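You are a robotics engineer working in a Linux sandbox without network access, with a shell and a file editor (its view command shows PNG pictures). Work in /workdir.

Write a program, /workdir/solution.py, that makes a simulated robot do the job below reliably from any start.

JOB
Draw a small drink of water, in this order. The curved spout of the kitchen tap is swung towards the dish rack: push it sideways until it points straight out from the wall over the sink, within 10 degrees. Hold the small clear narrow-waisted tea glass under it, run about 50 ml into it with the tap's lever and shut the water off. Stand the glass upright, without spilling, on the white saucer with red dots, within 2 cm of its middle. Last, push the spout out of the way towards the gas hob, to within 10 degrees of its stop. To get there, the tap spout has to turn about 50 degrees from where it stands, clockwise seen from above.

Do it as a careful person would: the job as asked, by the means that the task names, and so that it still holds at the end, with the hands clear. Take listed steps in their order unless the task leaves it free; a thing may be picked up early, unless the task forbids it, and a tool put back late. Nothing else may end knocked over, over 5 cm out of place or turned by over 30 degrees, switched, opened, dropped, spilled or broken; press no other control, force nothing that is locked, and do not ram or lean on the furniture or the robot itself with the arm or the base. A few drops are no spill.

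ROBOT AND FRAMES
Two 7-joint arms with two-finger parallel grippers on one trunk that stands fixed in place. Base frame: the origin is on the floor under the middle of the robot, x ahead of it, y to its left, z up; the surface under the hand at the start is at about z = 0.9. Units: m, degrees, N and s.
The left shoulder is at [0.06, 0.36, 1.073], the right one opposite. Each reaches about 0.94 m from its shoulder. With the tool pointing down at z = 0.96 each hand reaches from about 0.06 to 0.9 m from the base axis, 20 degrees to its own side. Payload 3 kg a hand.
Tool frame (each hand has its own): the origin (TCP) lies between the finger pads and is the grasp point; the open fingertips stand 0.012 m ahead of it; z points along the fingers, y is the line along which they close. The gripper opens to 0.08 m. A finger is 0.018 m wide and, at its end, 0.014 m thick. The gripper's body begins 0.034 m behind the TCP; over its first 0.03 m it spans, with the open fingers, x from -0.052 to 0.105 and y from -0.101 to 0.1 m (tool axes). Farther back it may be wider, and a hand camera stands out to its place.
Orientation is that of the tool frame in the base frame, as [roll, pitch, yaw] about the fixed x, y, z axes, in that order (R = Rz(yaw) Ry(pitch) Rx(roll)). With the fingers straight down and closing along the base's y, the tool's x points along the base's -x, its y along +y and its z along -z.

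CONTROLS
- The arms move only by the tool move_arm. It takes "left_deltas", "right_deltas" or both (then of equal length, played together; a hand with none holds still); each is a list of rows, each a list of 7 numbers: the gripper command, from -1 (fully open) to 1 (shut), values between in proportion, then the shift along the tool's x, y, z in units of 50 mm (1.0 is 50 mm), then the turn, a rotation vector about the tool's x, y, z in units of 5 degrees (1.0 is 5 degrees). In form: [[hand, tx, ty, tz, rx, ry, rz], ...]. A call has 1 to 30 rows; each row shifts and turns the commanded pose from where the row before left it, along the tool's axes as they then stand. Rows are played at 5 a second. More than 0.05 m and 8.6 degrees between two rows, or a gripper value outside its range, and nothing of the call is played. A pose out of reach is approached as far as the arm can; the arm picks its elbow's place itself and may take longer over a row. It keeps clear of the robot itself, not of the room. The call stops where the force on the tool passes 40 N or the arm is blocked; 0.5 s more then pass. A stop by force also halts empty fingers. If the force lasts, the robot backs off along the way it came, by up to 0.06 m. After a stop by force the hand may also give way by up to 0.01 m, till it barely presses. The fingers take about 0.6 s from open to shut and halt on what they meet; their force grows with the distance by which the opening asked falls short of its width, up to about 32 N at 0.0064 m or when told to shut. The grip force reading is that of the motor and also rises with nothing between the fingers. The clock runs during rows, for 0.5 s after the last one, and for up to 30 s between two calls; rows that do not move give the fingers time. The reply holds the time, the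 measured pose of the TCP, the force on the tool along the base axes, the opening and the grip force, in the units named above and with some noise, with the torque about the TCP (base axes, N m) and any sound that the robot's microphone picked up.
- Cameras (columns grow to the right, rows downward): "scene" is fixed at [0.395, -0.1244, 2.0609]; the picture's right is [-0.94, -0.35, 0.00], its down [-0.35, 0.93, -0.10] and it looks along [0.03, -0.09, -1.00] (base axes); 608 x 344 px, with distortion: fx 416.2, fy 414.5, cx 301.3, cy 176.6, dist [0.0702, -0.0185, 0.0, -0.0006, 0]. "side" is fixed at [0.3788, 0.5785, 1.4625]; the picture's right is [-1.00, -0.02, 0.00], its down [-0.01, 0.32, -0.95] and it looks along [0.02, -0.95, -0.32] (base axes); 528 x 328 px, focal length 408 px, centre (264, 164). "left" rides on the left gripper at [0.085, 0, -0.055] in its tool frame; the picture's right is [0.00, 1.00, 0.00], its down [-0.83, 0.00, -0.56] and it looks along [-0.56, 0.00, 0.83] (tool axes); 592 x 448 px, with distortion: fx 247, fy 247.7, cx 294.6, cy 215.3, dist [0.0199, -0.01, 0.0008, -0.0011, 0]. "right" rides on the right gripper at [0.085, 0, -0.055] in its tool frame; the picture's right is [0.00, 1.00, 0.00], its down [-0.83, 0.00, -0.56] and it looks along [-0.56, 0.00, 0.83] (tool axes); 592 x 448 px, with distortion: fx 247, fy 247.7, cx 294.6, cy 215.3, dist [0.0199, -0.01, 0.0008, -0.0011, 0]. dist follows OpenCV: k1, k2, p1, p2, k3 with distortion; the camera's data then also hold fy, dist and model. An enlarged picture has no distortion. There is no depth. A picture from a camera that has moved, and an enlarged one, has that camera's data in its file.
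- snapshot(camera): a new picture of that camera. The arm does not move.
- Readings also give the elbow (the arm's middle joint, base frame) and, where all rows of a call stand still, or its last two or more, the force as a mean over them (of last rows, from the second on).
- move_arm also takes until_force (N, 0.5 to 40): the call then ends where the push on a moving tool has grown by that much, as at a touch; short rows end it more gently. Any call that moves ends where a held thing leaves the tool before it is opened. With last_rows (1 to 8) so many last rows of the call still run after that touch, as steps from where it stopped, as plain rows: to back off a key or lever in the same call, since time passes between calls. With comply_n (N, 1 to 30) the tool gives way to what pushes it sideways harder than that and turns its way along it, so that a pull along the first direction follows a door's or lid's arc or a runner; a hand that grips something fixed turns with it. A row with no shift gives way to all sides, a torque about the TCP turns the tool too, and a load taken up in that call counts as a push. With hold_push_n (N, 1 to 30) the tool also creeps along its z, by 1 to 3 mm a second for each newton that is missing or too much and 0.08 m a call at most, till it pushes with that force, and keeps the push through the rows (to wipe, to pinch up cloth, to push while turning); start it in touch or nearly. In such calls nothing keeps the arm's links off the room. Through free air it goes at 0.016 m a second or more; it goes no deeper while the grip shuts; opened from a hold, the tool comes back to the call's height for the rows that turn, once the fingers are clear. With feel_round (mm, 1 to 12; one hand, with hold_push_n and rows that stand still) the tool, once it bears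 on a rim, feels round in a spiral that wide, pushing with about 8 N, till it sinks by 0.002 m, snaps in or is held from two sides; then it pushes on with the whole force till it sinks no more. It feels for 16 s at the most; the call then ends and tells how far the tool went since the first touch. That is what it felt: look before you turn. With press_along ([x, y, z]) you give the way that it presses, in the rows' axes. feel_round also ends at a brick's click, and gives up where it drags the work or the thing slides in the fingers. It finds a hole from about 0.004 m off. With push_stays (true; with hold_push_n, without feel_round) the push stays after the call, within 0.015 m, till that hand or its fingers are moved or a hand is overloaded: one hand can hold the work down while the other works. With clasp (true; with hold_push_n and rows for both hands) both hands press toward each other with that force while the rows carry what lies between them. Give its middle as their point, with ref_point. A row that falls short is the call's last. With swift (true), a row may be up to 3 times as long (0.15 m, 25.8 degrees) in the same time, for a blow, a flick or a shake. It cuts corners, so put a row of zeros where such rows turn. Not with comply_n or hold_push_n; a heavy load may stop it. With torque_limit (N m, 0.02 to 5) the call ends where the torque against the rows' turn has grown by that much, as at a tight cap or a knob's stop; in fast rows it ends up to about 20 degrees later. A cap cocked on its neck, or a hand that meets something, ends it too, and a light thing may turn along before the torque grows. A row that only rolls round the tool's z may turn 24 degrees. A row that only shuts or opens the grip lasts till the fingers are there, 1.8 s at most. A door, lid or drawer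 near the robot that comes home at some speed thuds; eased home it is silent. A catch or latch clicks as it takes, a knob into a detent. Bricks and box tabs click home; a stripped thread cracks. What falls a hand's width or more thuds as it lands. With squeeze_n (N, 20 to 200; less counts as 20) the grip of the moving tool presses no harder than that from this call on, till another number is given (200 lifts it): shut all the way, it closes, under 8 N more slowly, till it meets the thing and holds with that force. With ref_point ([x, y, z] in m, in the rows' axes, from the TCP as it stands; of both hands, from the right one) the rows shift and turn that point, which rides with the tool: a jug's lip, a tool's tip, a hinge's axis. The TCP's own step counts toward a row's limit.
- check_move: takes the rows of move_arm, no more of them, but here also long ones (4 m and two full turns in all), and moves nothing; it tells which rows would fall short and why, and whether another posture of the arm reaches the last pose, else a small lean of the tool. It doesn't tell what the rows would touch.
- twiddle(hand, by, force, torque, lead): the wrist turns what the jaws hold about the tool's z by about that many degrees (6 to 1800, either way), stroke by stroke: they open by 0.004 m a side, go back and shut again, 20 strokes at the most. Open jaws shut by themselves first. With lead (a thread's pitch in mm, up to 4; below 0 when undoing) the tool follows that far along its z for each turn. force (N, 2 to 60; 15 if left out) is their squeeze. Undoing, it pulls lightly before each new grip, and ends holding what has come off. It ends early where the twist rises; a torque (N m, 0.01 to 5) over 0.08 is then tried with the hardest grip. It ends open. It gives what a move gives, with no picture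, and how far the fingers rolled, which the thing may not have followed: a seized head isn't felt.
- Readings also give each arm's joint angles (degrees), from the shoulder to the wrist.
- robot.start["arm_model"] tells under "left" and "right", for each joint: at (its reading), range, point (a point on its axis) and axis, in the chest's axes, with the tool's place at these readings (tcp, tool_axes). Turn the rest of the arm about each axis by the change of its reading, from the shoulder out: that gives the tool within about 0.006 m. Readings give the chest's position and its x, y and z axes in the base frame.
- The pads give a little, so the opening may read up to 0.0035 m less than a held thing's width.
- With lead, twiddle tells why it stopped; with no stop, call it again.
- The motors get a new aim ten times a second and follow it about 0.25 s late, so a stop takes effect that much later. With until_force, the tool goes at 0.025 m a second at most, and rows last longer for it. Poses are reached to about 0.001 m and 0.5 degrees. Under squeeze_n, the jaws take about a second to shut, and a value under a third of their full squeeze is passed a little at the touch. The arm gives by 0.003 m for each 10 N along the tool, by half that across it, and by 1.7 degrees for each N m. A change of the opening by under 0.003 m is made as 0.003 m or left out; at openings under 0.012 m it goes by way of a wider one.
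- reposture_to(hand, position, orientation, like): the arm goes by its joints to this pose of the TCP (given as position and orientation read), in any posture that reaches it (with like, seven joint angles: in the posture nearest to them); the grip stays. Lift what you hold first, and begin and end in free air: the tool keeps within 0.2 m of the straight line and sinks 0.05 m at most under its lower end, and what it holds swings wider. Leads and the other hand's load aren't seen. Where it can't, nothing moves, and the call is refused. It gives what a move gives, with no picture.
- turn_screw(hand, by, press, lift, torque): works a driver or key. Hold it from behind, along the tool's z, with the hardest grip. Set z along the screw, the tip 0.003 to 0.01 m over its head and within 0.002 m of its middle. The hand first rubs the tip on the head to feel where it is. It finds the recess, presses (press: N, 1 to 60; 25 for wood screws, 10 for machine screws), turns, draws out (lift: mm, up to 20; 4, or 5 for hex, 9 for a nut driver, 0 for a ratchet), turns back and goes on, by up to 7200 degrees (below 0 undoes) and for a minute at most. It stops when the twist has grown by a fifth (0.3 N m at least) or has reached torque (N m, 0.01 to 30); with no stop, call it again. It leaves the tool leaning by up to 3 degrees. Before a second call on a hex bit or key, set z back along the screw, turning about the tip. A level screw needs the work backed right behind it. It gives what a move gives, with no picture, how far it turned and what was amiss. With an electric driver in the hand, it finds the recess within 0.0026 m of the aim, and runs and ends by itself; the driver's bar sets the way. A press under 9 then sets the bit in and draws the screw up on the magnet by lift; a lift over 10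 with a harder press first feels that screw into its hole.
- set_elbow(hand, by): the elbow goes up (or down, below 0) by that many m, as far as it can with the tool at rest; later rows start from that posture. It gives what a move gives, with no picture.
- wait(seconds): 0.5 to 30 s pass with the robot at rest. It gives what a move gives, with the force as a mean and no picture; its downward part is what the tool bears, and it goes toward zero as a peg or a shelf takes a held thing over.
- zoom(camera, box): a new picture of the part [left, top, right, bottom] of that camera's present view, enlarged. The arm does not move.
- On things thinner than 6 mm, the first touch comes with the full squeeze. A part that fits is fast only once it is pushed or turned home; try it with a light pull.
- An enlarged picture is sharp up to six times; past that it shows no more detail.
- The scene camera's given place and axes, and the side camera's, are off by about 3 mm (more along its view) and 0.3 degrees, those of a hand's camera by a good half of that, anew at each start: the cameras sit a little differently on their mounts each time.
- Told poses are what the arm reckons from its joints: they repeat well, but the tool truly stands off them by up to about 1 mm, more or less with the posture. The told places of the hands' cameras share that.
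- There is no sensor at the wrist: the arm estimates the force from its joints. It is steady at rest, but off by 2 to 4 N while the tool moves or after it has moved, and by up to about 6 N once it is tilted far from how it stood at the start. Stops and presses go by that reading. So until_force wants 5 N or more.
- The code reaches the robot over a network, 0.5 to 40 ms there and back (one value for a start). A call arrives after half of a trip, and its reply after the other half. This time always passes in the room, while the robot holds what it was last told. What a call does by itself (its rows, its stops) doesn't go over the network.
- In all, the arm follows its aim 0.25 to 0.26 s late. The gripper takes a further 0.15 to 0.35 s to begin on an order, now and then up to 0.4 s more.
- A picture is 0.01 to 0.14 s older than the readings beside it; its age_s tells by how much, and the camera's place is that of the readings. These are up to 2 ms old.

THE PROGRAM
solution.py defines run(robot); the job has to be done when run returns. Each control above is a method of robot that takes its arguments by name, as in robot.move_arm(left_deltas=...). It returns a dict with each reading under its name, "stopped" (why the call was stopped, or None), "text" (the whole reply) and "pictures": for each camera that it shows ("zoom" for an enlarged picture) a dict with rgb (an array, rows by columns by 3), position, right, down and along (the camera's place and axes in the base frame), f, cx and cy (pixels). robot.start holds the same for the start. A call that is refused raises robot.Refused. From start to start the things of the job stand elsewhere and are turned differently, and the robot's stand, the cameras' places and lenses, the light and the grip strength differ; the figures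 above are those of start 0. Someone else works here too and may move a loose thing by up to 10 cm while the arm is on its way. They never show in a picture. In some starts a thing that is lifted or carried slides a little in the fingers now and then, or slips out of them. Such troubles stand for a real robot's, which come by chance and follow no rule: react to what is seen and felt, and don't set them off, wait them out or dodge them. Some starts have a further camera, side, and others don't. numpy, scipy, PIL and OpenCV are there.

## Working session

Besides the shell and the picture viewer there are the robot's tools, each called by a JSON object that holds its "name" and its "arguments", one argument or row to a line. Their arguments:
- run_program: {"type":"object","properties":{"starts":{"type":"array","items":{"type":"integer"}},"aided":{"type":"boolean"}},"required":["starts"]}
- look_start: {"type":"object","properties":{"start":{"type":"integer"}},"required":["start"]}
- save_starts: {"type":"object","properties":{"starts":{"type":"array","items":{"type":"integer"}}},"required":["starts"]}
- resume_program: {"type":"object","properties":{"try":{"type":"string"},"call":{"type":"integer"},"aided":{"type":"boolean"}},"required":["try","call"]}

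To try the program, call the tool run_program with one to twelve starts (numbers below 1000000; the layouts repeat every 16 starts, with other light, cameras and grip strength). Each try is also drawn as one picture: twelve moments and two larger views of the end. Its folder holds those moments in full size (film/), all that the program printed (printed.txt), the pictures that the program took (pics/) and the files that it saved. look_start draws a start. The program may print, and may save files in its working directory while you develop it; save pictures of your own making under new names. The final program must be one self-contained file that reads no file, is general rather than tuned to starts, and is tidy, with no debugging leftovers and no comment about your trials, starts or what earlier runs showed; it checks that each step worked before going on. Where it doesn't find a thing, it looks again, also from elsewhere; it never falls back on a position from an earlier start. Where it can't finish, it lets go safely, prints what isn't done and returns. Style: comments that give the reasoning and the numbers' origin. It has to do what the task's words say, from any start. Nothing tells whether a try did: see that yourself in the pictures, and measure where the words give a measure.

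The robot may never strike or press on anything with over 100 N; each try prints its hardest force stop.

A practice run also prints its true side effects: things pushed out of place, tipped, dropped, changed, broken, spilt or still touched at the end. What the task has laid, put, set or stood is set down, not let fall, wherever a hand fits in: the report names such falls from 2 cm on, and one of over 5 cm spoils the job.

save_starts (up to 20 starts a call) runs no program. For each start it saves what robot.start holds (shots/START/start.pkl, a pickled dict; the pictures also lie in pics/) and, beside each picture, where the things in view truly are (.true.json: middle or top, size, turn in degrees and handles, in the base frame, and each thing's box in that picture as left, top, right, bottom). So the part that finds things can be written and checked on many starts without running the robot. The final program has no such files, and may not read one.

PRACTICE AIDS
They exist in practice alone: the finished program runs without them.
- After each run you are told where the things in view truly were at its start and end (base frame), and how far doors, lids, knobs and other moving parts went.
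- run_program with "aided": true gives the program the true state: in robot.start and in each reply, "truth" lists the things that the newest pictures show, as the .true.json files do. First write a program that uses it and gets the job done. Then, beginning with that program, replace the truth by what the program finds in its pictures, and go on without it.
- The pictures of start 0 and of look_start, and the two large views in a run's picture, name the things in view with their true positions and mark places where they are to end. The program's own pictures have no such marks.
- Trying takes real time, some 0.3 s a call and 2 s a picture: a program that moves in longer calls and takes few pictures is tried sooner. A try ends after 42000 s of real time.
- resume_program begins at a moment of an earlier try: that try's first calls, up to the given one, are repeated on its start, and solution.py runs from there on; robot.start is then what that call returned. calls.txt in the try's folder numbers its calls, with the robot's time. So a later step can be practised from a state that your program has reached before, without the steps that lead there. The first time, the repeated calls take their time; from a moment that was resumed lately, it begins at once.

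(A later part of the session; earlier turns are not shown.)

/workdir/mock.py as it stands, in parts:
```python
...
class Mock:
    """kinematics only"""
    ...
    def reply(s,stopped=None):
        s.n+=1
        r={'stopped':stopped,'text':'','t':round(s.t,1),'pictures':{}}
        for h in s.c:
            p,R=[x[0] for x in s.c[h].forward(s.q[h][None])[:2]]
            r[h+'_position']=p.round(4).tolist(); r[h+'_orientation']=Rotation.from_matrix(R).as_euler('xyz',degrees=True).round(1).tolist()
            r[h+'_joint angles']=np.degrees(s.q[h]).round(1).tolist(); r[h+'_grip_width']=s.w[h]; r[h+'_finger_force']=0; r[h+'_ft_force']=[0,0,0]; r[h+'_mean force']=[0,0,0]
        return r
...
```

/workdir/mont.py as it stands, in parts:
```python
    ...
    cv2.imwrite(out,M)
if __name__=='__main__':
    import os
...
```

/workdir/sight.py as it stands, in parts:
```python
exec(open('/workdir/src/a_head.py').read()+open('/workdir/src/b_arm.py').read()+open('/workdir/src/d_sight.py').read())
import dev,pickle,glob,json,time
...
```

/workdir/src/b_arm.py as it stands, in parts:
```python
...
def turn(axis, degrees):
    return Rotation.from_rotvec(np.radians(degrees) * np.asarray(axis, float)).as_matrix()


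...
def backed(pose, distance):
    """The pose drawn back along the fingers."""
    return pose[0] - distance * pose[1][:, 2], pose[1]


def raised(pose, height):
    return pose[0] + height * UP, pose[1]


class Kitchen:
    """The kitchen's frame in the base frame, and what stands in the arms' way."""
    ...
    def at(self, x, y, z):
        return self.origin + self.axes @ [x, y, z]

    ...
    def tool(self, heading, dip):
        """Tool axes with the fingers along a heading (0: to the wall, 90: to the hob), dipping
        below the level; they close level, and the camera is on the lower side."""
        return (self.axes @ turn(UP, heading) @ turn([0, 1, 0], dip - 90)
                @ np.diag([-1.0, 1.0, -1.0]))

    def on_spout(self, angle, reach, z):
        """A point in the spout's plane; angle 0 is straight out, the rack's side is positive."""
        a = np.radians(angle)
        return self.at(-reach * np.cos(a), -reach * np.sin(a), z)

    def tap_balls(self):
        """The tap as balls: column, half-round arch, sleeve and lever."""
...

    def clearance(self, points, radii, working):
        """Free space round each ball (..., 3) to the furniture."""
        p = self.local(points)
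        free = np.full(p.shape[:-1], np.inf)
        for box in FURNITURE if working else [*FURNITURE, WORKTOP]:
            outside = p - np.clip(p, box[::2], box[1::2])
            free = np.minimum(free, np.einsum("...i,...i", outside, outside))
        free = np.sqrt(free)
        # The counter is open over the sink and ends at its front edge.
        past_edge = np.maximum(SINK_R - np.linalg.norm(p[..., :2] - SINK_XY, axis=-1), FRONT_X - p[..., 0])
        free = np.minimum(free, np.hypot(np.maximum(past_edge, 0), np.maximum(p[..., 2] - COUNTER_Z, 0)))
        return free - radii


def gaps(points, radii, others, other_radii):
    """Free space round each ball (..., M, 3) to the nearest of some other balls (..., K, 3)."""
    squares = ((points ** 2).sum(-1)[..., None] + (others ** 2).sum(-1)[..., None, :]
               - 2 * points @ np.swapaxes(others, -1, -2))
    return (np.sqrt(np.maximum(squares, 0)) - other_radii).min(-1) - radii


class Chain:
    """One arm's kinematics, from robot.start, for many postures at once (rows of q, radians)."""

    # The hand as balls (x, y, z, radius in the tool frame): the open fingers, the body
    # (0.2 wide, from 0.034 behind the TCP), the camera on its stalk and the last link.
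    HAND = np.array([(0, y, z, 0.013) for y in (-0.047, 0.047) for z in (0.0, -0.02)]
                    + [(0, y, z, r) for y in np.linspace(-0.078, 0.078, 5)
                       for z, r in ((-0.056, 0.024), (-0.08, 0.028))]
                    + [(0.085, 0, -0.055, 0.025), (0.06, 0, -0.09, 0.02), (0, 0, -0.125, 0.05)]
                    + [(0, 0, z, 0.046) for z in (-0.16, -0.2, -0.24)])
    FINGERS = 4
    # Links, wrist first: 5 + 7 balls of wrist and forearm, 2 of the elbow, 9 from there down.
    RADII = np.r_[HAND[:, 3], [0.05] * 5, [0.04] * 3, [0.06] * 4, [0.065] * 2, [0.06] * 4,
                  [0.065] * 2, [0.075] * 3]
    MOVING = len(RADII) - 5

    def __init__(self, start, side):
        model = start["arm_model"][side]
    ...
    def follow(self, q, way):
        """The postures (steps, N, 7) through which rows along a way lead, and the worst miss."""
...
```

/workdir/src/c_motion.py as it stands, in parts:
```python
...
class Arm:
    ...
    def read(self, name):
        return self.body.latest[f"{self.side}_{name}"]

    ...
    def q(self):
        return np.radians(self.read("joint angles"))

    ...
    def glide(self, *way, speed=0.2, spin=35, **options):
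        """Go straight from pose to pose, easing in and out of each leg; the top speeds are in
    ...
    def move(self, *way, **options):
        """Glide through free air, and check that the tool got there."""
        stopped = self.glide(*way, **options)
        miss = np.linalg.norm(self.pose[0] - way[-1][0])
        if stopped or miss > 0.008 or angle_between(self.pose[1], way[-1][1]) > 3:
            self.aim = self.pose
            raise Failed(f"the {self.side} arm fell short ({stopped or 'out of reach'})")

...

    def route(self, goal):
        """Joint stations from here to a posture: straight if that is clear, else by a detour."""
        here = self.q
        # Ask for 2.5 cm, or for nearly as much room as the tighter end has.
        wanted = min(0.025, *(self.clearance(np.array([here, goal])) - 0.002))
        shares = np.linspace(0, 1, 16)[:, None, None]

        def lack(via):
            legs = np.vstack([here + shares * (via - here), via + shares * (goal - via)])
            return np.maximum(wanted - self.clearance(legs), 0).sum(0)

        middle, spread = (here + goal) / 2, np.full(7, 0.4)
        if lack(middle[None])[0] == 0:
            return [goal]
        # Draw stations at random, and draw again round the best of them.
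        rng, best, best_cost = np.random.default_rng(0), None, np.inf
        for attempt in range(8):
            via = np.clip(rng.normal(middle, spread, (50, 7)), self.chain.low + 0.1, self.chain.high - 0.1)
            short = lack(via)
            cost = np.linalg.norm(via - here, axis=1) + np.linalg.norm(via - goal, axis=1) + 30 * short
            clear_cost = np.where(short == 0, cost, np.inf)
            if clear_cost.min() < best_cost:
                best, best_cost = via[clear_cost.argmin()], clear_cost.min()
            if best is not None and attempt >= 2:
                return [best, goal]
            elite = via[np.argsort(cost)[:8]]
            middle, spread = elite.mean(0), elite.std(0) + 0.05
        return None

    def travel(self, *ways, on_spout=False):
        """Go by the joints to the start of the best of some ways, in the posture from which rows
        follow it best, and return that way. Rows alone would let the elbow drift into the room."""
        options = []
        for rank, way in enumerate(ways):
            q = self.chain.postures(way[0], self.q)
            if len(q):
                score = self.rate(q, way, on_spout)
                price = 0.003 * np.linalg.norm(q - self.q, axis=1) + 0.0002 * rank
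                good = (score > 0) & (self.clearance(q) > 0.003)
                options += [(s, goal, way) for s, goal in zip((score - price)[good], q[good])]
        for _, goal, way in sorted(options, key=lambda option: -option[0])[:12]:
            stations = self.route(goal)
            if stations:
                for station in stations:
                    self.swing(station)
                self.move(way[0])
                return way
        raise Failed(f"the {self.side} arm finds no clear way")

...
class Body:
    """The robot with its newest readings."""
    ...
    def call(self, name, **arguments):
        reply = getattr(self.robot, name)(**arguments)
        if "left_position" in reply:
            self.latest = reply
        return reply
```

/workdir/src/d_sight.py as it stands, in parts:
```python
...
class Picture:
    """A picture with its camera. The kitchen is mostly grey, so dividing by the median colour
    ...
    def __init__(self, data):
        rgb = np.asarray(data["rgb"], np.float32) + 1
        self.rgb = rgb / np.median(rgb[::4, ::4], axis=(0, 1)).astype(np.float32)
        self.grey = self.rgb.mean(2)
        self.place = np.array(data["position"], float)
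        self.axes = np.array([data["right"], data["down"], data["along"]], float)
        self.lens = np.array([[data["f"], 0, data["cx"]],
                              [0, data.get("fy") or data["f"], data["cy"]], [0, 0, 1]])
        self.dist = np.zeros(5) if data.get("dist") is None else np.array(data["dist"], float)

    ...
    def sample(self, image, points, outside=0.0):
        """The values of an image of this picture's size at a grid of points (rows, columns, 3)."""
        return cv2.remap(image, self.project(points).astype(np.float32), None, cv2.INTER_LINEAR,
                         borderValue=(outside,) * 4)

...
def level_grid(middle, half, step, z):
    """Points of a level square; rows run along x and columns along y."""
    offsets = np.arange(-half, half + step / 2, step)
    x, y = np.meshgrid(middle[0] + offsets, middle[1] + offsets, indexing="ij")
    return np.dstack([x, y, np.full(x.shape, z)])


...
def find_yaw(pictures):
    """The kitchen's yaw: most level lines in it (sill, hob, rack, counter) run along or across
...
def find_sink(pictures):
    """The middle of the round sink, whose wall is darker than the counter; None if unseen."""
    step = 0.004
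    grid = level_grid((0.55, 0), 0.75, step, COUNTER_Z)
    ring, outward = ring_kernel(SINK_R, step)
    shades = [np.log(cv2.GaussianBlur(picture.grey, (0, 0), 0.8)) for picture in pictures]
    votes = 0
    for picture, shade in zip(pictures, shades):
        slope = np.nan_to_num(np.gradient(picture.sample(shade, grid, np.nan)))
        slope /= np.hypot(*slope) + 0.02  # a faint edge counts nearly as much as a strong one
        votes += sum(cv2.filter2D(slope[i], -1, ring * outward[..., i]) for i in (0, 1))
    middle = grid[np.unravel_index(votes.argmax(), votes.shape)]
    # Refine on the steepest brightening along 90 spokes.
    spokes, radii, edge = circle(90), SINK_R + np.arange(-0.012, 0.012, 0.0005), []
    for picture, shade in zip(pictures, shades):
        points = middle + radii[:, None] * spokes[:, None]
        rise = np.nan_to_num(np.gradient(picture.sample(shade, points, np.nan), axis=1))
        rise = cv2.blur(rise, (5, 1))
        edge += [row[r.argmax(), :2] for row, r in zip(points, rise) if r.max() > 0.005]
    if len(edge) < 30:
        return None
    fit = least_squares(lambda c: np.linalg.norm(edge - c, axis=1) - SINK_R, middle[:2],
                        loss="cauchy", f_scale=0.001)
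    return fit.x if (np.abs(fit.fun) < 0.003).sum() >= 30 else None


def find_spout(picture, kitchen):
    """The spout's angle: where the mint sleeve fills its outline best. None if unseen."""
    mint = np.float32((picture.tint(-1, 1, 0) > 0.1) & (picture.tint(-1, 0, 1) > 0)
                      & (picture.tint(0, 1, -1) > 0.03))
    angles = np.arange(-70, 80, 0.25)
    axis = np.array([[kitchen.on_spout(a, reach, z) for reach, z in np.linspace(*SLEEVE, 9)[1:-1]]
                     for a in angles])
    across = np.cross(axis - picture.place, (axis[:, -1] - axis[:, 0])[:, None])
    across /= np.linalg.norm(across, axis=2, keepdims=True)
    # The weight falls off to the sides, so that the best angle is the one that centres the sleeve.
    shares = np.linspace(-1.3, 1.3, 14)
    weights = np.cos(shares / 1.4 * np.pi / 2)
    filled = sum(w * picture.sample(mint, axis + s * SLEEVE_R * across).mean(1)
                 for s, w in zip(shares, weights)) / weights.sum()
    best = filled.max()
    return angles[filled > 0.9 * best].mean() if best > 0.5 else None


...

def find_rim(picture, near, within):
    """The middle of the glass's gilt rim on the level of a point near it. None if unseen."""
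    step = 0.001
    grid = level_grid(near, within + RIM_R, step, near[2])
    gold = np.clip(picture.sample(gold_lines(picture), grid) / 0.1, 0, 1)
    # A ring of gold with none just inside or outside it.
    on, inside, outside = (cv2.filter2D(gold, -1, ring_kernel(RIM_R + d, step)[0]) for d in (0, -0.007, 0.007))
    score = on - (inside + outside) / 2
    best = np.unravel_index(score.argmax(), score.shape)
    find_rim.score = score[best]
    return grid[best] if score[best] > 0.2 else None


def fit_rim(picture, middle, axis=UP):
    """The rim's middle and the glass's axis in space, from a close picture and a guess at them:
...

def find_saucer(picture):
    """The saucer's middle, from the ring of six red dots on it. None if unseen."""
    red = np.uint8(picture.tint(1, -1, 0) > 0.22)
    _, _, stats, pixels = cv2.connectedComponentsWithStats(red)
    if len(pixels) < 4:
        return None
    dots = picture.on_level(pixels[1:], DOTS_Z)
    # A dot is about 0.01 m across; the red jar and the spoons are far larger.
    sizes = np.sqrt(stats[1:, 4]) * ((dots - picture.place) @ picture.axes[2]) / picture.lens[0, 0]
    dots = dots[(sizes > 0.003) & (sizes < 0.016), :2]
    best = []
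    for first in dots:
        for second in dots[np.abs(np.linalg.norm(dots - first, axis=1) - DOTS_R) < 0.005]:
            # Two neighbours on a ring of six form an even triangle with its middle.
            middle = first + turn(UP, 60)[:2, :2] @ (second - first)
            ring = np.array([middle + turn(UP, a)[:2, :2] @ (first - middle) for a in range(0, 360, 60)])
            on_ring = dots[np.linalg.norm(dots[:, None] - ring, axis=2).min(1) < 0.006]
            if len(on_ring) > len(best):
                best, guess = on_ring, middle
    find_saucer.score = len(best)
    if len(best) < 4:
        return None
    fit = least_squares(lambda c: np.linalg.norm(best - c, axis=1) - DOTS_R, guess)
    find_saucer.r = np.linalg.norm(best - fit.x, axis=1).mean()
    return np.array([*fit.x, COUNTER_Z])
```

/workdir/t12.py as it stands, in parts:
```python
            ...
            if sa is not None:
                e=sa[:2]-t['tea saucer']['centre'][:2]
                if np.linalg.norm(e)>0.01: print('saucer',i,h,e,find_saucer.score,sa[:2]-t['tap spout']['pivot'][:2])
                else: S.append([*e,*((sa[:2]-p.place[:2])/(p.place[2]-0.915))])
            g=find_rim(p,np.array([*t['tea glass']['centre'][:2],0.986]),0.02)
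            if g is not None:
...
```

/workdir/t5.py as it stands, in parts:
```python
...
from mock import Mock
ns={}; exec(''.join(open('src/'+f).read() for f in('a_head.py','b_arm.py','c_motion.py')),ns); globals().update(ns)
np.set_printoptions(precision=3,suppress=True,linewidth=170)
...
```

```bash
cd /workdir; sed -i 's/data\["f"\], 0, data\["cx"\]\]/data["f"], 0, data["cx"] - 0.5]/; s/data\["f"\], data\["cy"\]\]/data["f"], data["cy"] - 0.5]/' src/d_sight.py; grep -n '0.5\]' src/d_sight.py
cat > src/a_head.py <<'E'
"""Draw 50 ml of water at the kitchen tap and serve it on the saucer.

The tap's lever is on the right, beyond the left arm's reach, and so are the glass and the saucer.
So the right hand swings the spout, fetches the glass by its rim and passes it to the left hand,
which holds it by the waist under the spout while the right works the lever. Then the right takes
it back, stands it on the saucer and swings the spout away.

Everything is found with the hand cameras. Lengths are in m and angles in degrees.
"""
import cv2
import numpy as np
from scipy.optimize import least_squares
from scipy.spatial.transform import Rotation
from scipy.stats import theilslopes

UP = np.array([0.0, 0.0, 1.0])
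OPEN = 0.08

# The kitchen's fittings, measured in pictures. Its frame has the origin on the floor under the
# spout's pivot, x towards the wall and y towards the hob. Where it lies is found anew each time.
COUNTER_Z, FRONT_X = 0.9, -0.5
SINK_XY, SINK_R, SINK_Z = np.array([-0.2355, -0.029]), 0.183, 0.891  # its visible, rounded edge
FURNITURE = np.array([  # boxes: x from, x to, y from, y to, z from, z to
    [-2.00, -0.50, -2.000, -0.385, 0.000, 0.900],    # side counter
    [0.070, 0.500, -2.000, 2.000, 0.000, 3.000],     # back wall
    [-0.26, 0.100, -2.000, -0.084, 1.385, 3.000],    # wall cupboard, with handles
    [-2.00, 0.100, -2.000, -0.640, 1.385, 3.000],    # side cupboards
    [-2.00, 0.100, -2.000, -0.800, 0.900, 1.385],    # side shelf
    [-0.22, 0.060, -0.800, -0.370, 0.900, 1.025],    # dish rack
    [-0.20, -0.08, -0.530, -0.390, 0.900, 1.110],    # its spoons
    [-0.41, -0.25, -0.830, -0.670, 0.900, 1.020],    # bowls
    [-0.75, -0.50, -0.850, -0.650, 0.900, 1.030],    # tall glasses
    [-0.165, -0.075, -0.345, -0.255, 0.900, 1.000],  # jar
    [-0.03, 0.060, -0.300, -0.100, 0.900, 0.955],    # caddy
    [-0.03, 0.045, -0.185, -0.125, 0.900, 1.075],    # soap pump
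    [-0.07, 0.050, 0.200, 0.320, 0.900, 1.150],      # flower pot
    [-0.47, -0.29, 0.220, 0.440, 0.900, 0.955],      # cloth
    [-0.50, 0.050, 0.440, 2.000, 0.900, 0.980],      # hob
    [-0.50, 0.050, 0.520, 2.000, 0.900, 1.150],      # its pots
    [-0.25, 0.100, 0.520, 2.000, 1.150, 3.000],      # the open window sash above them
    [-0.50, 0.100, 0.780, 2.000, 1.150, 3.000],
])
WORKTOP = np.array([-0.60, -0.18, -0.65, -0.15, 0.900, 0.990])  # where glass and saucer may be
SLEEVE = np.array([(0.177, 1.065), (0.167, 1.125)])  # the spout's mint sleeve: reach and z of its ends
SLEEVE_R, OUTLET_REACH, OUTLET_Z = 0.014, 0.183, 1.047
SPOUT_STOP = -35                       # on the hob's side; 0 is straight out
LEVER_HINGE = (-0.012, -0.066, 0.960)  # the lever lifts about y
LEVER_GRIP = (-0.085, -0.073, 0.972)   # 14 mm in from its tip

# The glass's outline (heights over its foot, and radii): foot, belly, waist and gilt rim.
GLASS_HEIGHTS, GLASS_RADII = (0.0, 0.022, 0.050, 0.086), (0.0178, 0.0238, 0.0187, 0.0262)
WAIST_H, RIM_H, RIM_R, GLASS_WALL = GLASS_HEIGHTS[2], GLASS_HEIGHTS[3], GLASS_RADII[3], 0.002
# Gauged by volume: the level starts 11 mm up, on the thick foot, and gains 0.92 mm a millilitre.
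EMPTY_LEVEL, LEVEL_PER_ML, DRINK_ML = 0.011, 0.00092, 50
DOTS_R, DOTS_Z, SAUCER_R = 0.0412, 0.912, 0.05  # the saucer's ring of dots, and its edge


class Failed(Exception):
    """A step can't be done; the text says why."""
E
python3 - <<'E'
s=open('src/d_sight.py').read()
s=s.replace("grid = level_grid((0.55, 0), 0.75, step, COUNTER_Z)","grid = level_grid((0.55, 0), 0.75, step, SINK_Z)")
s=s.replace('''def find_saucer(picture):
    """The saucer's middle, from the ring of six red dots on it. None if unseen."""''','''def find_saucer(picture, near, within):
    """The saucer's middle, from the ring of six red dots on it. None if unseen."""''')
s=s.replace("dots = dots[(sizes > 0.003) & (sizes < 0.016), :2]","dots = dots[(sizes > 0.003) & (sizes < 0.016) & (np.abs(dots - near).max(1) < within + DOTS_R), :2]")
s+='''

def unroll_glass(picture, rim, axis):
    """The near half of the glass's inner wall: a row for each of LEVELS, a column each 2 degrees."""
    foot = rim - RIM_H * axis
    side = np.cross(axis, picture.place - foot)
    side /= np.linalg.norm(side)
    angles = np.radians(np.arange(-50, 51, 2))[:, None]
    spokes = np.cos(angles) * np.cross(side, axis) + np.sin(angles) * side
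    radii = np.interp(LEVELS, GLASS_HEIGHTS, GLASS_RADII) - GLASS_WALL
    points = foot + LEVELS[:, None, None] * axis + radii[:, None, None] * spokes
    return picture.sample(cv2.GaussianBlur(picture.rgb, (0, 0), 0.7), points, 1.0)


def rising_level(before, after):
    """The water's level from two unrolled views while it rises; None if nothing stirs. Clear water
    hardly shows, but seen from below all that changes lies under the surface's near edge. The
    median round the wall leaves out the stream, drops and glints."""
    gain = np.median(after / before, axis=(0, 1))
    change = np.median(np.abs(after - gain * before).mean(2), axis=1)
    stirred = change > 3 * np.percentile(change, 15) + 0.015
    band = np.nonzero(stirred[2:] & stirred[1:-1] & stirred[:-2])[0]
    return LEVELS[band[-1] + 2] if len(band) else None
'''
open('src/d_sight.py','w').write(s)
s=open('src/a_head.py').read()
s=s.replace("DOTS_R, DOTS_Z,","LEVELS = np.arange(0.008, 0.072, 0.0005)  # the heights at which the water is looked for\nDOTS_R, DOTS_Z,")
open('src/a_head.py','w').write(s)

s=open('src/b_arm.py').read()
s=s.replace('''                    + [(0.085, 0, -0.055, 0.025), (0.06, 0, -0.09, 0.02), (0, 0, -0.125, 0.05)]
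                    + [(0, 0, z, 0.046) for z in (-0.16, -0.2, -0.24)])''','''                    + [(0.085, 0, -0.055, 0.025), (0.06, 0, -0.09, 0.02), (-0.037, 0, -0.058, 0.018)]
                    + [(0, 0, -0.125, 0.05)] + [(0, 0, z, 0.046) for z in (-0.16, -0.2, -0.24)])''')
s=s.replace("(0.2 wide, from 0.034 behind the TCP), the camera on its stalk and the last link.","(0.2 wide, from 0.034 behind the TCP), the camera, the block opposite it and the last link.")
open('src/b_arm.py','w').write(s)

s=open('src/c_motion.py').read()
a=s.index("    def clearance(self"); b=s.index("    def route(self")
s=s[:a]+'''    def clearance(self, q, work=None):
        """The least free space round the arm in each posture. At any work the fingers may touch
        things and the hand may go down among them. "spout" leaves out the tap, which turns along,
        and "handover" the other hand, which is met closer than the balls can tell."""
        chain, kitchen = self.chain, self.body.kitchen
        balls = chain.balls(q.reshape(-1, 7))
        part = slice(chain.FINGERS if work else 0, chain.MOVING)
        hand = slice(0, len(chain.HAND) + 5)
        other = self.body.right if self is self.body.left else self.body.left
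        theirs = slice(hand.stop if work == "handover" else 0, None)
        free = [kitchen.clearance(balls[:, part], chain.RADII[part], bool(work)),
                gaps(balls[:, part], chain.RADII[part],
                     other.chain.balls(other.q[None])[0, theirs], chain.RADII[theirs]),
                gaps(balls[:, hand], chain.RADII[hand], balls[:, -9:], chain.RADII[-9:])]
        if work != "spout":
            free.append(gaps(balls[:, part], chain.RADII[part], *kitchen.tap_balls()))
        return np.hstack(free).min(1).reshape(q.shape[:-1])

    def rate(self, q, way, work):
        """How good each posture is to follow a way from: its worst clearance, or its worst joint
        margin with 6 degrees worth 1 cm. More than 3 cm and 18 degrees count for little."""
        trace, miss = self.chain.follow(q, way)
        margin = self.chain.margin(trace).min(0) / 600
        worst = np.minimum(self.clearance(trace, work).min(0), margin)
        score = np.minimum(worst, 0.03) + 0.1 * np.minimum(margin, 0.06)
        return np.where((miss < 0.002) & (worst > 0.003), score, -1)

    def choose(self, ways, work="reach"):
        """The best of some ways that rows can follow from the present posture; None if none is."""
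        scores = [self.rate(self.q[None], [self.aim, *way], work)[0] - 0.0002 * rank
                  for rank, way in enumerate(ways)]
        return ways[np.argmax(scores)] if max(scores) > 0 else None

'''+s[b:]
s=s.replace("def travel(self, *ways, on_spout=False):",'def travel(self, ways, work="reach"):').replace("self.rate(q, way, on_spout)","self.rate(q, way, work)")
s=s.replace('''            self.latest = reply
        return reply
''','''            self.latest = reply
        return reply

    def look(self, arm):
        return Picture(self.call("snapshot", camera=arm.side)["pictures"][arm.side])
''')
open('src/c_motion.py','w').write(s)
E
cat > src/e_job.py <<'E'


# ---------------------------------------------------------------- the job

class Job:
    # The hands meet over the sink, 0.11 m in front of the spout, low enough to go on under it.
    MEETING = (-0.29, -0.05, 0.95 + RIM_H)
    LEFT_TOOL = (-95, 10)  # from the hob's side; its camera hangs in the sink, under the glass
    RIGHT_HEADING = 85     # facing the left hand
    RIM_GRIP = 0.011       # this deep, the right fingers end 5 mm above the left ones
    SQUEEZE = 30

    def __init__(self, robot):
        self.body = Body(robot)
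        self.left, self.right = self.body.left, self.body.right
        self.kitchen = None
        self.holder = None  # the arm that holds the glass
        self.held = None    # the rim's middle and the glass's axis, in that arm's tool frame
        self.saucer = None

    # ------------------------------------------------------------ finding

    def find_kitchen(self):
        """Find the sink and the spout; if they aren't in view, turn the right hand to look round."""
        pictures = [Picture(self.body.robot.start["pictures"][side]) for side in ("left", "right")]
        place, rot = self.right.pose
        for yaw in (35, -35, None):
            sink, kitchen_yaw = find_sink(pictures), find_yaw(pictures)
            if sink is not None and kitchen_yaw is not None:
                kitchen = Kitchen(sink - turn(UP, kitchen_yaw)[:2, :2] @ SINK_XY, kitchen_yaw)
                # The sleeve shows on its circle only if the frame is right, so this checks both.
                angles = [a for a in (find_spout(p, kitchen) for p in pictures) if a is not None]
                if angles:
                    kitchen.spout_angle = np.median(angles)
                    self.kitchen = self.body.kitchen = kitchen
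                    return
            if yaw is not None:
                self.right.move((place - [0.05, 0, 0], turn(UP, yaw) @ rot))
                pictures += [self.body.look(self.right), self.body.look(self.left)]
        raise Failed("the sink and the tap are not to be seen")

    def see_spout(self):
        """Measure the spout's angle from where the right hand is, or else from above the sink."""
        kitchen = self.kitchen
        angle = find_spout(self.body.look(self.right), kitchen)
        if angle is None:
            self.right.travel([[(kitchen.at(-0.38, y, 1.2), kitchen.tool(0, 70))] for y in (-0.1, -0.2)])
            angle = find_spout(self.body.look(self.right), kitchen)
        if angle is None:
            raise Failed("the spout is not to be seen")
        kitchen.spout_angle = angle
        return angle

    def survey(self, find, z, name):
        """Look over the worktop from one place after another till find sees its thing."""
        kitchen = self.kitchen
        for x, y in ((-0.45, -0.40), (-0.36, -0.36), (-0.54, -0.48), (-0.40, -0.52), (-0.46, -0.22)):
            try:
                self.right.travel([[(kitchen.at(x, y, 1.19), kitchen.tool(heading, 90))]
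                                   for heading in (0, 20, -20)])
            except NoWay:
                continue
            found = find(self.body.look(self.right), kitchen.at(-0.42, -0.42, z), 0.28)
            if found is not None:
                return found
        raise Failed(f"{name} is not to be seen")

    def see_glass(self, near, within=0.03):
        """The rim's middle and the glass's axis, seen from close by the right hand; or None."""
        picture = self.body.look(self.right)
        rim = find_rim(picture, near, within)
        return fit_rim(picture, near if rim is None else rim)

    # ------------------------------------------------------------ the glass in a hand

    def note_glass(self, rim, axis):
        place, rot = self.holder.pose
        self.held = rot.T @ (rim - place), rot.T @ axis

    def glass(self):
        place, rot = self.holder.pose
        return place + rot @ self.held[0], rot @ self.held[1]

    def holding_at(self, rim, heading):
        """The holder's pose that has the glass upright with its rim at a point."""
        offset, axis = self.held
        nominal = self.kitchen.tool(heading, 90 if self.holder is self.right else 0)
        rot = Rotation.align_vectors([UP, nominal[:, 1]], [axis, [0, 1, 0]], [np.inf, 1])[0].as_matrix()
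        return rim - rot @ offset, rot

    def rim_grip(self, rim, heading, dip):
        return rim - self.RIM_GRIP * UP, self.kitchen.tool(heading, dip)

    def check_hold(self):
        """See how the glass sits in the hand now, for it may have slid."""
        if self.holder.read("grip_width") < 0.03:
            raise Dropped("the glass slipped out of the fingers")
        seen = self.see_glass(self.glass()[0])
        if seen is not None:
            self.note_glass(*seen)

    def close_on_glass(self, arm):
        """Shut a hand on the glass, which is 0.037 to 0.054 wide; open it again if it isn't there."""
        if 0.033 < arm.grip(0, squeeze_n=self.SQUEEZE) < 0.058:
            return True
        arm.grip(OPEN)
        return False

    def take_by_rim(self, rim, way):
        """From above the glass, go down round its rim and grip. The rim is looked at anew before
        each stage, in case the glass was moved. Returns the rim as last seen, and the success."""
        right, rot = self.right, way[0][1]
        right.grip(OPEN)
        for height in (0.032, 0.0, None):  # at 0.032 the fingertips are just above the rim
            seen = self.see_glass(rim, 0.12 if height else 0.03)
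            if seen is None or np.linalg.norm(seen[0] - rim) > (0.02 if height else 0.006):
                break
            rim, axis = seen
            if height is None:
                if self.close_on_glass(right):
                    self.holder = right
                    self.note_glass(rim, axis)
                    return rim, True
            elif right.glide((rim + (height - self.RIM_GRIP) * UP, rot), speed=0.05, until_force=12):
                break
        right.move((np.r_[right.aim[0][:2], way[0][0][2]], rot), speed=0.08)
        return None if seen is None else seen[0], False

    # ------------------------------------------------------------ steps

    def park_left(self):
        kitchen = self.kitchen
        self.left.travel([[(kitchen.at(x, 0.27, 1.14), kitchen.tool(heading, 30))]
                          for x in (-0.32, -0.38) for heading in (-95, -70)])

    def swing_spout(self, goal):
        """Cage the sleeve between the open fingers and walk it round the pivot, so that one
        finger pushes it sideways. The hand dips, to keep its body under the arch."""
        kitchen, right = self.kitchen, self.right
        for attempt in range(4):
            start = kitchen.spout_angle
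            if abs(start - goal) < 3:
                return
            # Jaws 0.05 apart leave the sleeve 0.011 of play, which is 3.7 degrees at its reach.
            end = goal + np.sign(goal - start) * 3.7
            shares = np.linspace(0, 1, int(abs(end - start) / 2.5) + 2)
            angles = np.r_[start + shares * (end - start), goal]
            ways = []
            for skew, dip in ((25, 28), (10, 28), (25, 38), (10, 38), (35, 38)):
                # Left of the sink the hand stays turned to the right shoulder, by that skew.
                arc = [(kitchen.on_spout(a, 0.171, 1.11),
                        kitchen.tool(a + skew * np.clip(1 - a / 50, 0, 1), dip)) for a in angles]
                ways.append([backed(arc[0], 0.06), *arc, backed(arc[-1], 0.07)])
            right.grip(0.05)
            way = right.travel(ways, "spout")
            if abs(self.see_spout() - start) > 2.5 or np.linalg.norm(right.aim[0] - way[0][0]) > 0.001:
                continue
            if not right.glide(way[1], speed=0.06, until_force=15):
                right.play(way[2:-1])
            right.move(backed(right.aim, 0.07), speed=0.1)
            self.see_spout()
        if abs(kitchen.spout_angle - goal) > 6:
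            raise Failed(f"the spout stands {kitchen.spout_angle - goal:.0f} degrees off")

    def pick_glass(self, rim=None):
        """Take the glass from where it stands, in a posture that can also bring it to the left."""
        for attempt in range(5):
            if rim is None:
                rim = self.survey(find_rim, COUNTER_Z + RIM_H, "the glass")
            ways = []
            for dip in (80, 68):
                for heading in (30, 0, 60, 90, -30, 120, 150):
                    grip = self.rim_grip(rim, heading, dip)
                    ways.append([raised(grip, 0.07), grip, raised(grip, 0.05),
                                 self.rim_grip(self.kitchen.at(*self.MEETING), self.RIGHT_HEADING, dip)])
            rim, taken = self.take_by_rim(rim, self.right.travel(ways))
            if taken:
                self.right.move(raised(self.right.aim, 0.05), speed=0.06)
                self.check_hold()
                return
        raise Failed("the glass can't be gripped")

    def pass_to_left(self):
        kitchen, left, right = self.kitchen, self.left, self.right
        meeting, rot = kitchen.at(*self.MEETING), kitchen.tool(*self.LEFT_TOOL)
        right.move(self.holding_at(meeting, self.RIGHT_HEADING), speed=0.12)
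        self.check_hold()
        right.move(self.holding_at(meeting, self.RIGHT_HEADING), speed=0.05)
        waist = (meeting - (RIM_H - WAIST_H) * UP, rot)
        left.grip(OPEN)
        left.travel([[backed(waist, 0.1), waist, (self.under_spout() - (RIM_H - WAIST_H) * UP, rot)]], "handover")
        self.check_hold()
        rim, axis = self.glass()
        left.move((rim - (RIM_H - WAIST_H) * axis, rot), speed=0.06)
        if not self.close_on_glass(left):
            left.move(backed(left.aim, 0.1))
            raise Failed("the left hand can't grip the glass")
        self.holder = left
        self.note_glass(rim, axis)
        right.grip(OPEN)
        right.move(raised(right.aim, 0.06), speed=0.08)
        self.check_hold()
        right.move((right.aim[0] + kitchen.axes @ [-0.03, -0.13, 0.02], right.aim[1]))

    def under_spout(self):
        """The rim's place for filling: 25 mm under the outlet, too close for splashes."""
        return self.kitchen.on_spout(self.kitchen.spout_angle, OUTLET_REACH, OUTLET_Z - 0.025)

    def fill_glass(self):
        kitchen, left, right = self.kitchen, self.left, self.right
        pose = self.holding_at(self.under_spout(), self.LEFT_TOOL[0])
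        left.move((np.r_[left.aim[0][:2], pose[0][2]], pose[1]), pose, speed=0.06)
        # The hand comes from above and the rack's side, clear of the glass and the soap pump.
        pinch = (kitchen.at(*LEVER_GRIP), turn(kitchen.axes[:, 0], 30) @ kitchen.tool(0, 70))
        right.grip(0.04)
        right.travel([[backed(pinch, 0.06), pinch]])
        right.move(pinch, speed=0.05)
        # The tool gives way while the jaws shut, so that it centres itself on the rod.
        width = right.grip(0, squeeze_n=self.SQUEEZE, comply_n=5)
        right.aim = shut = right.pose
        try:
            if not 0.009 < width < 0.02:
                raise Failed("the lever is not between the fingers")
            try:
                self.run_water(shut)
            finally:
                self.shut_water(shut)
        finally:
            right.grip(0.04)
            right.move(backed(right.aim, 0.06), speed=0.08)

    def lever_pose(self, shut, angle):
        hinge, swing = self.kitchen.at(*LEVER_HINGE), turn(self.kitchen.axes[:, 1], angle)
        return hinge + swing @ (shut[0] - hinge), swing @ shut[1]

    def view_water(self):
        return unroll_glass(self.body.look(self.left), *self.glass())

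    def run_water(self, shut):
        """Lift the lever to a trickle and watch the level. Half a newton of water is lost in the
        joints' friction, so it can't be weighed."""
        goal = EMPTY_LEVEL + DRINK_ML * LEVEL_PER_ML
        # The tap begins to run at about 2 degrees and gains some 2 ml/s with each further one.
        for angle in np.arange(4.5, 14, 1.5):
            self.right.play([self.lever_pose(shut, angle)] * 2)
            before, times, levels = self.view_water(), [], []
            for second in range(40):
                now = self.body.call("wait", seconds=0.5)["t"]
                after = self.view_water()
                level, before = rising_level(before, after), after
                if level is not None:
                    times.append(now)
                    levels.append(level)
                if len(levels) < 3:
                    if second >= 3:
                        break
                    continue
                # A line through the readings by medians isn't misled by a splash.
                rate, offset = theilslopes(levels, times, method="joint")[:2]
                left_to_go = goal - (offset + rate * now)
                if left_to_go < 1.5 * max(rate, 0):
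                    # Hold on for what is missing; shutting takes 0.5 s from the call.
                    rows = int(5 * (left_to_go / max(rate, 1e-4) - 0.5) + 0.5)
                    self.right.play([self.right.aim] * max(rows, 0) + [self.lever_pose(shut, -1)])
                    return
                if len(levels) >= 6 and rate < 0.0012:
                    break
        raise Failed("no water is seen to rise in the glass")

    def shut_water(self, shut):
        """Press the lever home, a little further each time, till it is there and the water rests."""
        right = self.right
        for angle in (-1, -2, -3.5, -5):
            right.play([self.lever_pose(shut, angle)])
            if right.pose[0][2] - shut[0][2] < 0.0008:  # 0.6 degrees of the lever
                self.body.call("wait", seconds=1)
                before = self.view_water()
                self.body.call("wait", seconds=0.5)
                if rising_level(before, self.view_water()) is None:
                    return
        raise Failed("the water still seems to run")

    def pass_to_right(self):
        kitchen, left, right = self.kitchen, self.left, self.right
        self.saucer = self.survey(find_saucer, DOTS_Z, "the saucer")
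        rim = kitchen.at(*self.MEETING)
        pose = self.holding_at(rim, self.LEFT_TOOL[0])
        left.move((np.r_[pose[0][:2], left.aim[0][2]], pose[1]), pose, speed=0.06)
        for attempt in range(3):
            ways = []
            for dip in (80, 68):
                grip = self.rim_grip(rim, self.RIGHT_HEADING, dip)
                for heading in (60, 30, 90, 0, 120):
                    served = self.rim_grip(self.saucer + (RIM_H + 0.005) * UP, heading, dip)
                    ways.append([raised(grip, 0.06), grip, raised(served, 0.045), served])
            seen, taken = self.take_by_rim(rim, right.travel(ways, "handover"))
            if taken:
                left.grip(OPEN)
                left.move(backed(left.aim, 0.1), speed=0.08)
                self.check_hold()
                return
            rim = rim if seen is None else seen
        raise Failed("the right hand can't take the glass back")

    def carry_over(self, spot, height):
        """Carry the glass upright by rows till its foot is that high over a spot on the counter."""
        rim = spot + RIM_H * UP
        way = self.right.choose([[self.holding_at(rim + h * UP, heading) for h in (height, 0.005)]
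                                 for heading in (60, 30, 90, 0, 120, -30, 150)])
        if way is None:
            raise NoWay("the right arm finds no clear way with the glass")
        self.right.move(way[0], speed=0.1, spin=25)
        self.check_hold()

    def set_down(self):
        """Lower the glass at 8 mm/s till it stands, open the hand and rise."""
        right = self.right
        drop = self.glass()[0][2] - RIM_H - COUNTER_Z + 0.006
        right.play([raised(right.aim, -h) for h in np.arange(0, drop, 0.0016) + 0.0016], until_force=6)
        rim = self.glass()[0]
        right.grip(OPEN)
        self.holder = None
        right.move(raised(right.aim, 0.07), speed=0.06)
        return rim

    def serve(self):
        right = self.right
        for attempt in range(6):
            self.carry_over(self.saucer, 0.05)
            seen = find_saucer(self.body.look(right), self.saucer, 0.15)
            if seen is None:
                raise Failed("the saucer is gone")
            moved, self.saucer = np.linalg.norm(seen - self.saucer), seen
            if moved > 0.015:
                continue
            rim, axis = self.glass()
            right.move((right.aim[0] + self.saucer + (RIM_H + 0.022) * UP - rim, right.aim[1]), speed=0.05)
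            self.body.look(right)
            rim = self.set_down()
            seen = self.see_glass(rim)
            print("served", seen, find_saucer(self.body.look(right), self.saucer, 0.15))
            return
        raise Failed("the saucer can't be reached")


def run(robot):
    job = Job(robot)
    job.find_kitchen()
    job.park_left()
    job.swing_spout(0)
    job.pick_glass()
    job.pass_to_left()
    job.fill_glass()
    job.pass_to_right()
    job.serve()
    job.park_left()
    job.swing_spout(SPOUT_STOP + 4)
    job.right.move(backed(job.right.aim, 0.05))
E
cat >> src/a_head.py <<'E'


class NoWay(Failed):
    """No posture gets there clear of the room; nothing has moved."""


class Dropped(Failed):
    """The glass has left the hand."""
E
sed -i 's/raise Failed(f"the {self.side} arm finds no clear way")/raise NoWay(f"the {self.side} arm finds no clear way")/' src/c_motion.py
cat > src/dbg.py <<'E'


np.set_printoptions(precision=4,suppress=True,linewidth=170)
_call=Body.call
TRUTH={}
def _logged(self,name,**a):
    r=_call(self,name,**a)
    self.n=getattr(self,'n',0)+1
    if self.n==1:
        for t in self.robot.start.get('truth',[]): TRUTH[t['name']]=t
    for t in r.get('truth',[]):
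        o=TRUTH.get(t['name'])
        if o and t['name'] not in('tea glass','tap spout','kitchen tap lever','serving spoon') and np.linalg.norm(np.array(o['centre'])-t['centre'])>0.004: print('  MOVED',t['name'],o['centre'],t['centre'])
        TRUTH[t['name']]=t
    if name in('move_arm','reposture_to'):
        h=a.get('hand') or ('left' if 'left_deltas' in a else 'right')
        extra=[l for l in r['text'].split('\n') if l and not l.startswith(('left_','right_','chest','t:','stops so','left joints','right joints','stopped'))]
        g=[t for t in r.get('truth',[]) if t['name']=='tea glass']
        print('#%d'%self.n,r['t'],name[:4],h[0],r[h+'_position'],'F',r[h+'_ft_force'],'w',r[h+'_grip_width'],r[h+'_finger_force'],'q',[round(x) for x in r[h+'_joint angles']],('dq %.1f'%np.abs(np.array(a['like'])-r[h+'_joint angles']).max()) if 'like' in a else '',(g[0]['centre'],g[0]['tilt']) if g else '',r['stopped'] or '',extra or '')
    return r
Body.call=_logged
def tr(name):
    for k,t in TRUTH.items():
        if name in k: return t
    return {}
def _wrap(name,show):
    f=globals()[name]
    def g(*a,**k):
        r=f(*a,**k); print('  ',name,show(r,a),'score',getattr(g,'score',None)); return r
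    globals()[name]=g
def _e(v,name,dz=0):
    if v is None: return None
    t=tr(name)
    return (np.round(v,4),'err',np.round((v-t['centre']-[0,0,dz])*1000,1)) if t else np.round(v,4)
_wrap('find_rim',lambda r,a:_e(r,'tea glass',0.0425))
_wrap('fit_rim',lambda r,a:r and (_e(r[0],'tea glass',0.0425),'tilt %.1f'%np.degrees(np.arccos(r[1][2])),tr('tea glass').get('tilt')))
_wrap('find_saucer',lambda r,a:_e(r,'saucer',-0.008))
_wrap('find_spout',lambda r,a:(r,tr('spout').get('now')))
_wrap('rising_level',lambda r,a:(r and round(r,4),tr('lever').get('now')))
_wrap('find_sink',lambda r,a:r)
_wrap('find_yaw',lambda r,a:r)
for _n in ('find_kitchen','park_left','swing_spout','pick_glass','pass_to_left','fill_glass','pass_to_right','serve','set_down','shut_water'):
    def _mk(n):
        f=getattr(Job,n)
        def g(self,*a,**k):
            print('==',n); return f(self,*a,**k)
        setattr(Job,n,g)
    _mk(_n)
E
cat > build.sh <<'E'
#!/bin/bash
cd /workdir; cat src/a_head.py src/b_arm.py src/d_sight.py src/c_motion.py src/e_job.py > solution.py
if [ "$1" != final ]; then cat src/dbg.py $1 >> solution.py; fi
E
chmod +x build.sh; ./build.sh
cat > runmock.py <<'E'
import sys,time,io,contextlib,traceback
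import numpy as np
from mock import Mock
src=''.join(open('src/'+f).read() for f in('a_head.py','b_arm.py','d_sight.py','c_motion.py','e_job.py'))
def trial(i,G=None,S=None,verbose=False):
    ns={}; exec(src,ns); m=Mock(i,ns); th=m.th; UP=ns['UP']
    W={'spout':50.,'rim':np.r_[th['tea glass']['centre'][:2],0.986],'saucer':np.r_[th['tea saucer']['centre'][:2],0.9]}
    T=np.array(th['tap spout']['pivot'][:2])
    if G is not None: W['rim'][:2]=T+G
    if S is not None: W['saucer'][:2]=T+S
    J=ns['Job']; jobs=[]; log=[]
    def fk(s): s.kitchen=s.body.kitchen=ns['Kitchen'](T,0); s.kitchen.spout_angle=50; jobs.append(s)
    J.find_kitchen=fk; ns['Body'].look=lambda s,a:None
    def spout(p,k):
        if len(log) and log[-1][0]=='spoutpush': W['spout']=log[-1][1]
        return W['spout']
    play=ns['Arm'].play
    def pl(s,poses,**o):
        r=play(s,poses,**o); j=jobs[0]
        if s.side=='right' and abs(s.aim[0][2]-1.11)<1e-6 and abs(np.linalg.norm(s.aim[0][:2]-T)-0.171)<1e-4:
            d=T-s.aim[0][:2]; W['spout']=np.degrees(np.arctan2(d[1],d[0]))
        if j.holder: W['rim']=j.glass()[0]
        if s.opening==0 and 'comply_n' in o: m.w[s.side]=0.014; s.body.latest=m.reply()
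        return r
    ns['Arm'].play=pl
    ns['find_spout']=lambda p,k:W['spout']
    ns['find_rim']=lambda p,n,w:W['rim']; ns['fit_rim']=lambda p,n,*a:(W['rim'],UP); ns['find_saucer']=lambda p,n,w:W['saucer']
    J.run_water=lambda s,*a:None; J.shut_water=lambda s,*a:None
    tv=ns['Arm'].travel; scores=[]
    def tr(s,ways,work='reach'):
        w=tv(s,ways,work); sc=s.rate(s.q[None],w,work)[0]; scores.append('%s%d:%d'%(s.side[0],[x is w for x in ways].index(True),sc*1000)); return w
    ns['Arm'].travel=tr
    t=time.time(); out=io.StringIO()
    try:
        with contextlib.redirect_stdout(out): ns['run'](m)
        res='ok'
    except Exception as e: res=repr(e)+str([f.name for f in traceback.extract_tb(e.__traceback__)][2:])
    txt=[l for l in out.getvalue().split('\n') if 'not done' in l.lower()]
    print(i,G,S,res,txt or '','cpu %.1f'%(time.time()-t),'t %.0f'%m.t,'calls',m.n,' '.join(scores),flush=True)
    return m
if __name__=='__main__':
    for i in map(int,sys.argv[1:]): trial(i)
E
(OMP_NUM_THREADS=1 python3 runmock.py $(seq 0 7) > v/m1.txt 2>&1 &  OMP_NUM_THREADS=1 python3 runmock.py $(seq 8 15) > v/m2.txt 2>&1; wait); cat v/m1.txt v/m2.txt
```

```text
21:        self.lens = np.array([[data["f"], 0, data["cx"] - 0.5],
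22:                              [0, data.get("fy") or data["f"], data["cy"] - 0.5], [0, 0, 1]])
108:        edge += [row[r.argmax(), :2] for row, r in zip(points, rise) if r.max() > 0.005]
201:        for second in dots[np.abs(np.linalg.norm(dots - first, axis=1) - DOTS_R) < 0.005]:
0 None None ok  cpu 5.2 t 126 calls 76 l0:25 r3:33 r0:34 r1:32 l0:13 r0:25 r0:34 r9:14 l0:24 r4:34
1 None None ok  cpu 4.6 t 139 calls 83 l0:24 r3:33 r2:35 r13:16 l0:13 r0:25 r0:35 r2:28 l0:24 r4:33
2 None None ok  cpu 4.5 t 130 calls 79 l0:25 r3:33 r0:34 r12:33 l0:13 r0:25 r0:34 r9:31 l0:24 r4:34
3 None None ok  cpu 4.9 t 130 calls 79 l1:34 r4:34 r0:36 r3:33 l0:13 r0:25 r0:36 r5:34 l1:34 r4:34
4 None None ok  cpu 4.4 t 134 calls 81 l0:24 r3:33 r2:35 r5:28 l0:13 r0:25 r0:35 r4:28 l0:24 r4:33
5 None None ok  cpu 5.1 t 134 calls 80 l2:33 r3:33 r0:34 r0:33 l0:13 r0:25 r0:34 r9:33 l2:33 r4:35
6 None None ok  cpu 4.1 t 132 calls 80 l2:33 r2:34 r0:35 r12:32 l0:13 r0:25 r0:35 r2:30 l2:33 r4:34
7 None None ok  cpu 4.6 t 136 calls 83 l1:33 r2:34 r0:35 r5:33 l0:13 r0:25 r0:35 r9:30 l1:33 r4:34
8 None None ok  cpu 4.7 t 132 calls 81 l1:33 r2:34 r0:36 r3:33 l0:13 r0:25 r0:36 r9:33 l1:33 r4:34
9 None None ok  cpu 5.3 t 133 calls 80 l1:27 r3:32 r2:35 r4:33 l0:13 r0:25 r2:35 r0:28 l1:27 r4:33
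10 None None ok  cpu 5.1 t 132 calls 79 l1:33 r2:34 r0:35 r0:33 l0:13 r0:25 r0:35 r8:33 l1:33 r4:34
11 None None ok  cpu 4.7 t 131 calls 79 l0:24 r3:33 r2:35 r0:22 l0:13 r0:25 r0:35 r9:31 l0:25 r4:33
12 None None ok  cpu 5.4 t 132 calls 79 l1:35 r4:34 r0:36 r1:35 l0:13 r0:25 r0:36 r9:36 l1:35 r4:34
13 None None ok  cpu 4.8 t 130 calls 78 l1:34 r4:34 r0:36 r0:34 l0:13 r0:25 r0:36 r5:34 l1:34 r4:34
14 None None ok  cpu 5.1 t 131 calls 79 l2:35 r4:34 r0:36 r1:33 l0:13 r0:25 r0:36 r9:33 l1:35 r4:34
15 None None ok  cpu 4.2 t 134 calls 81 l0:25 r3:33 r2:35 r13:19 l0:13 r0:25 r0:35 r7:30 l0:24 r4:33
```

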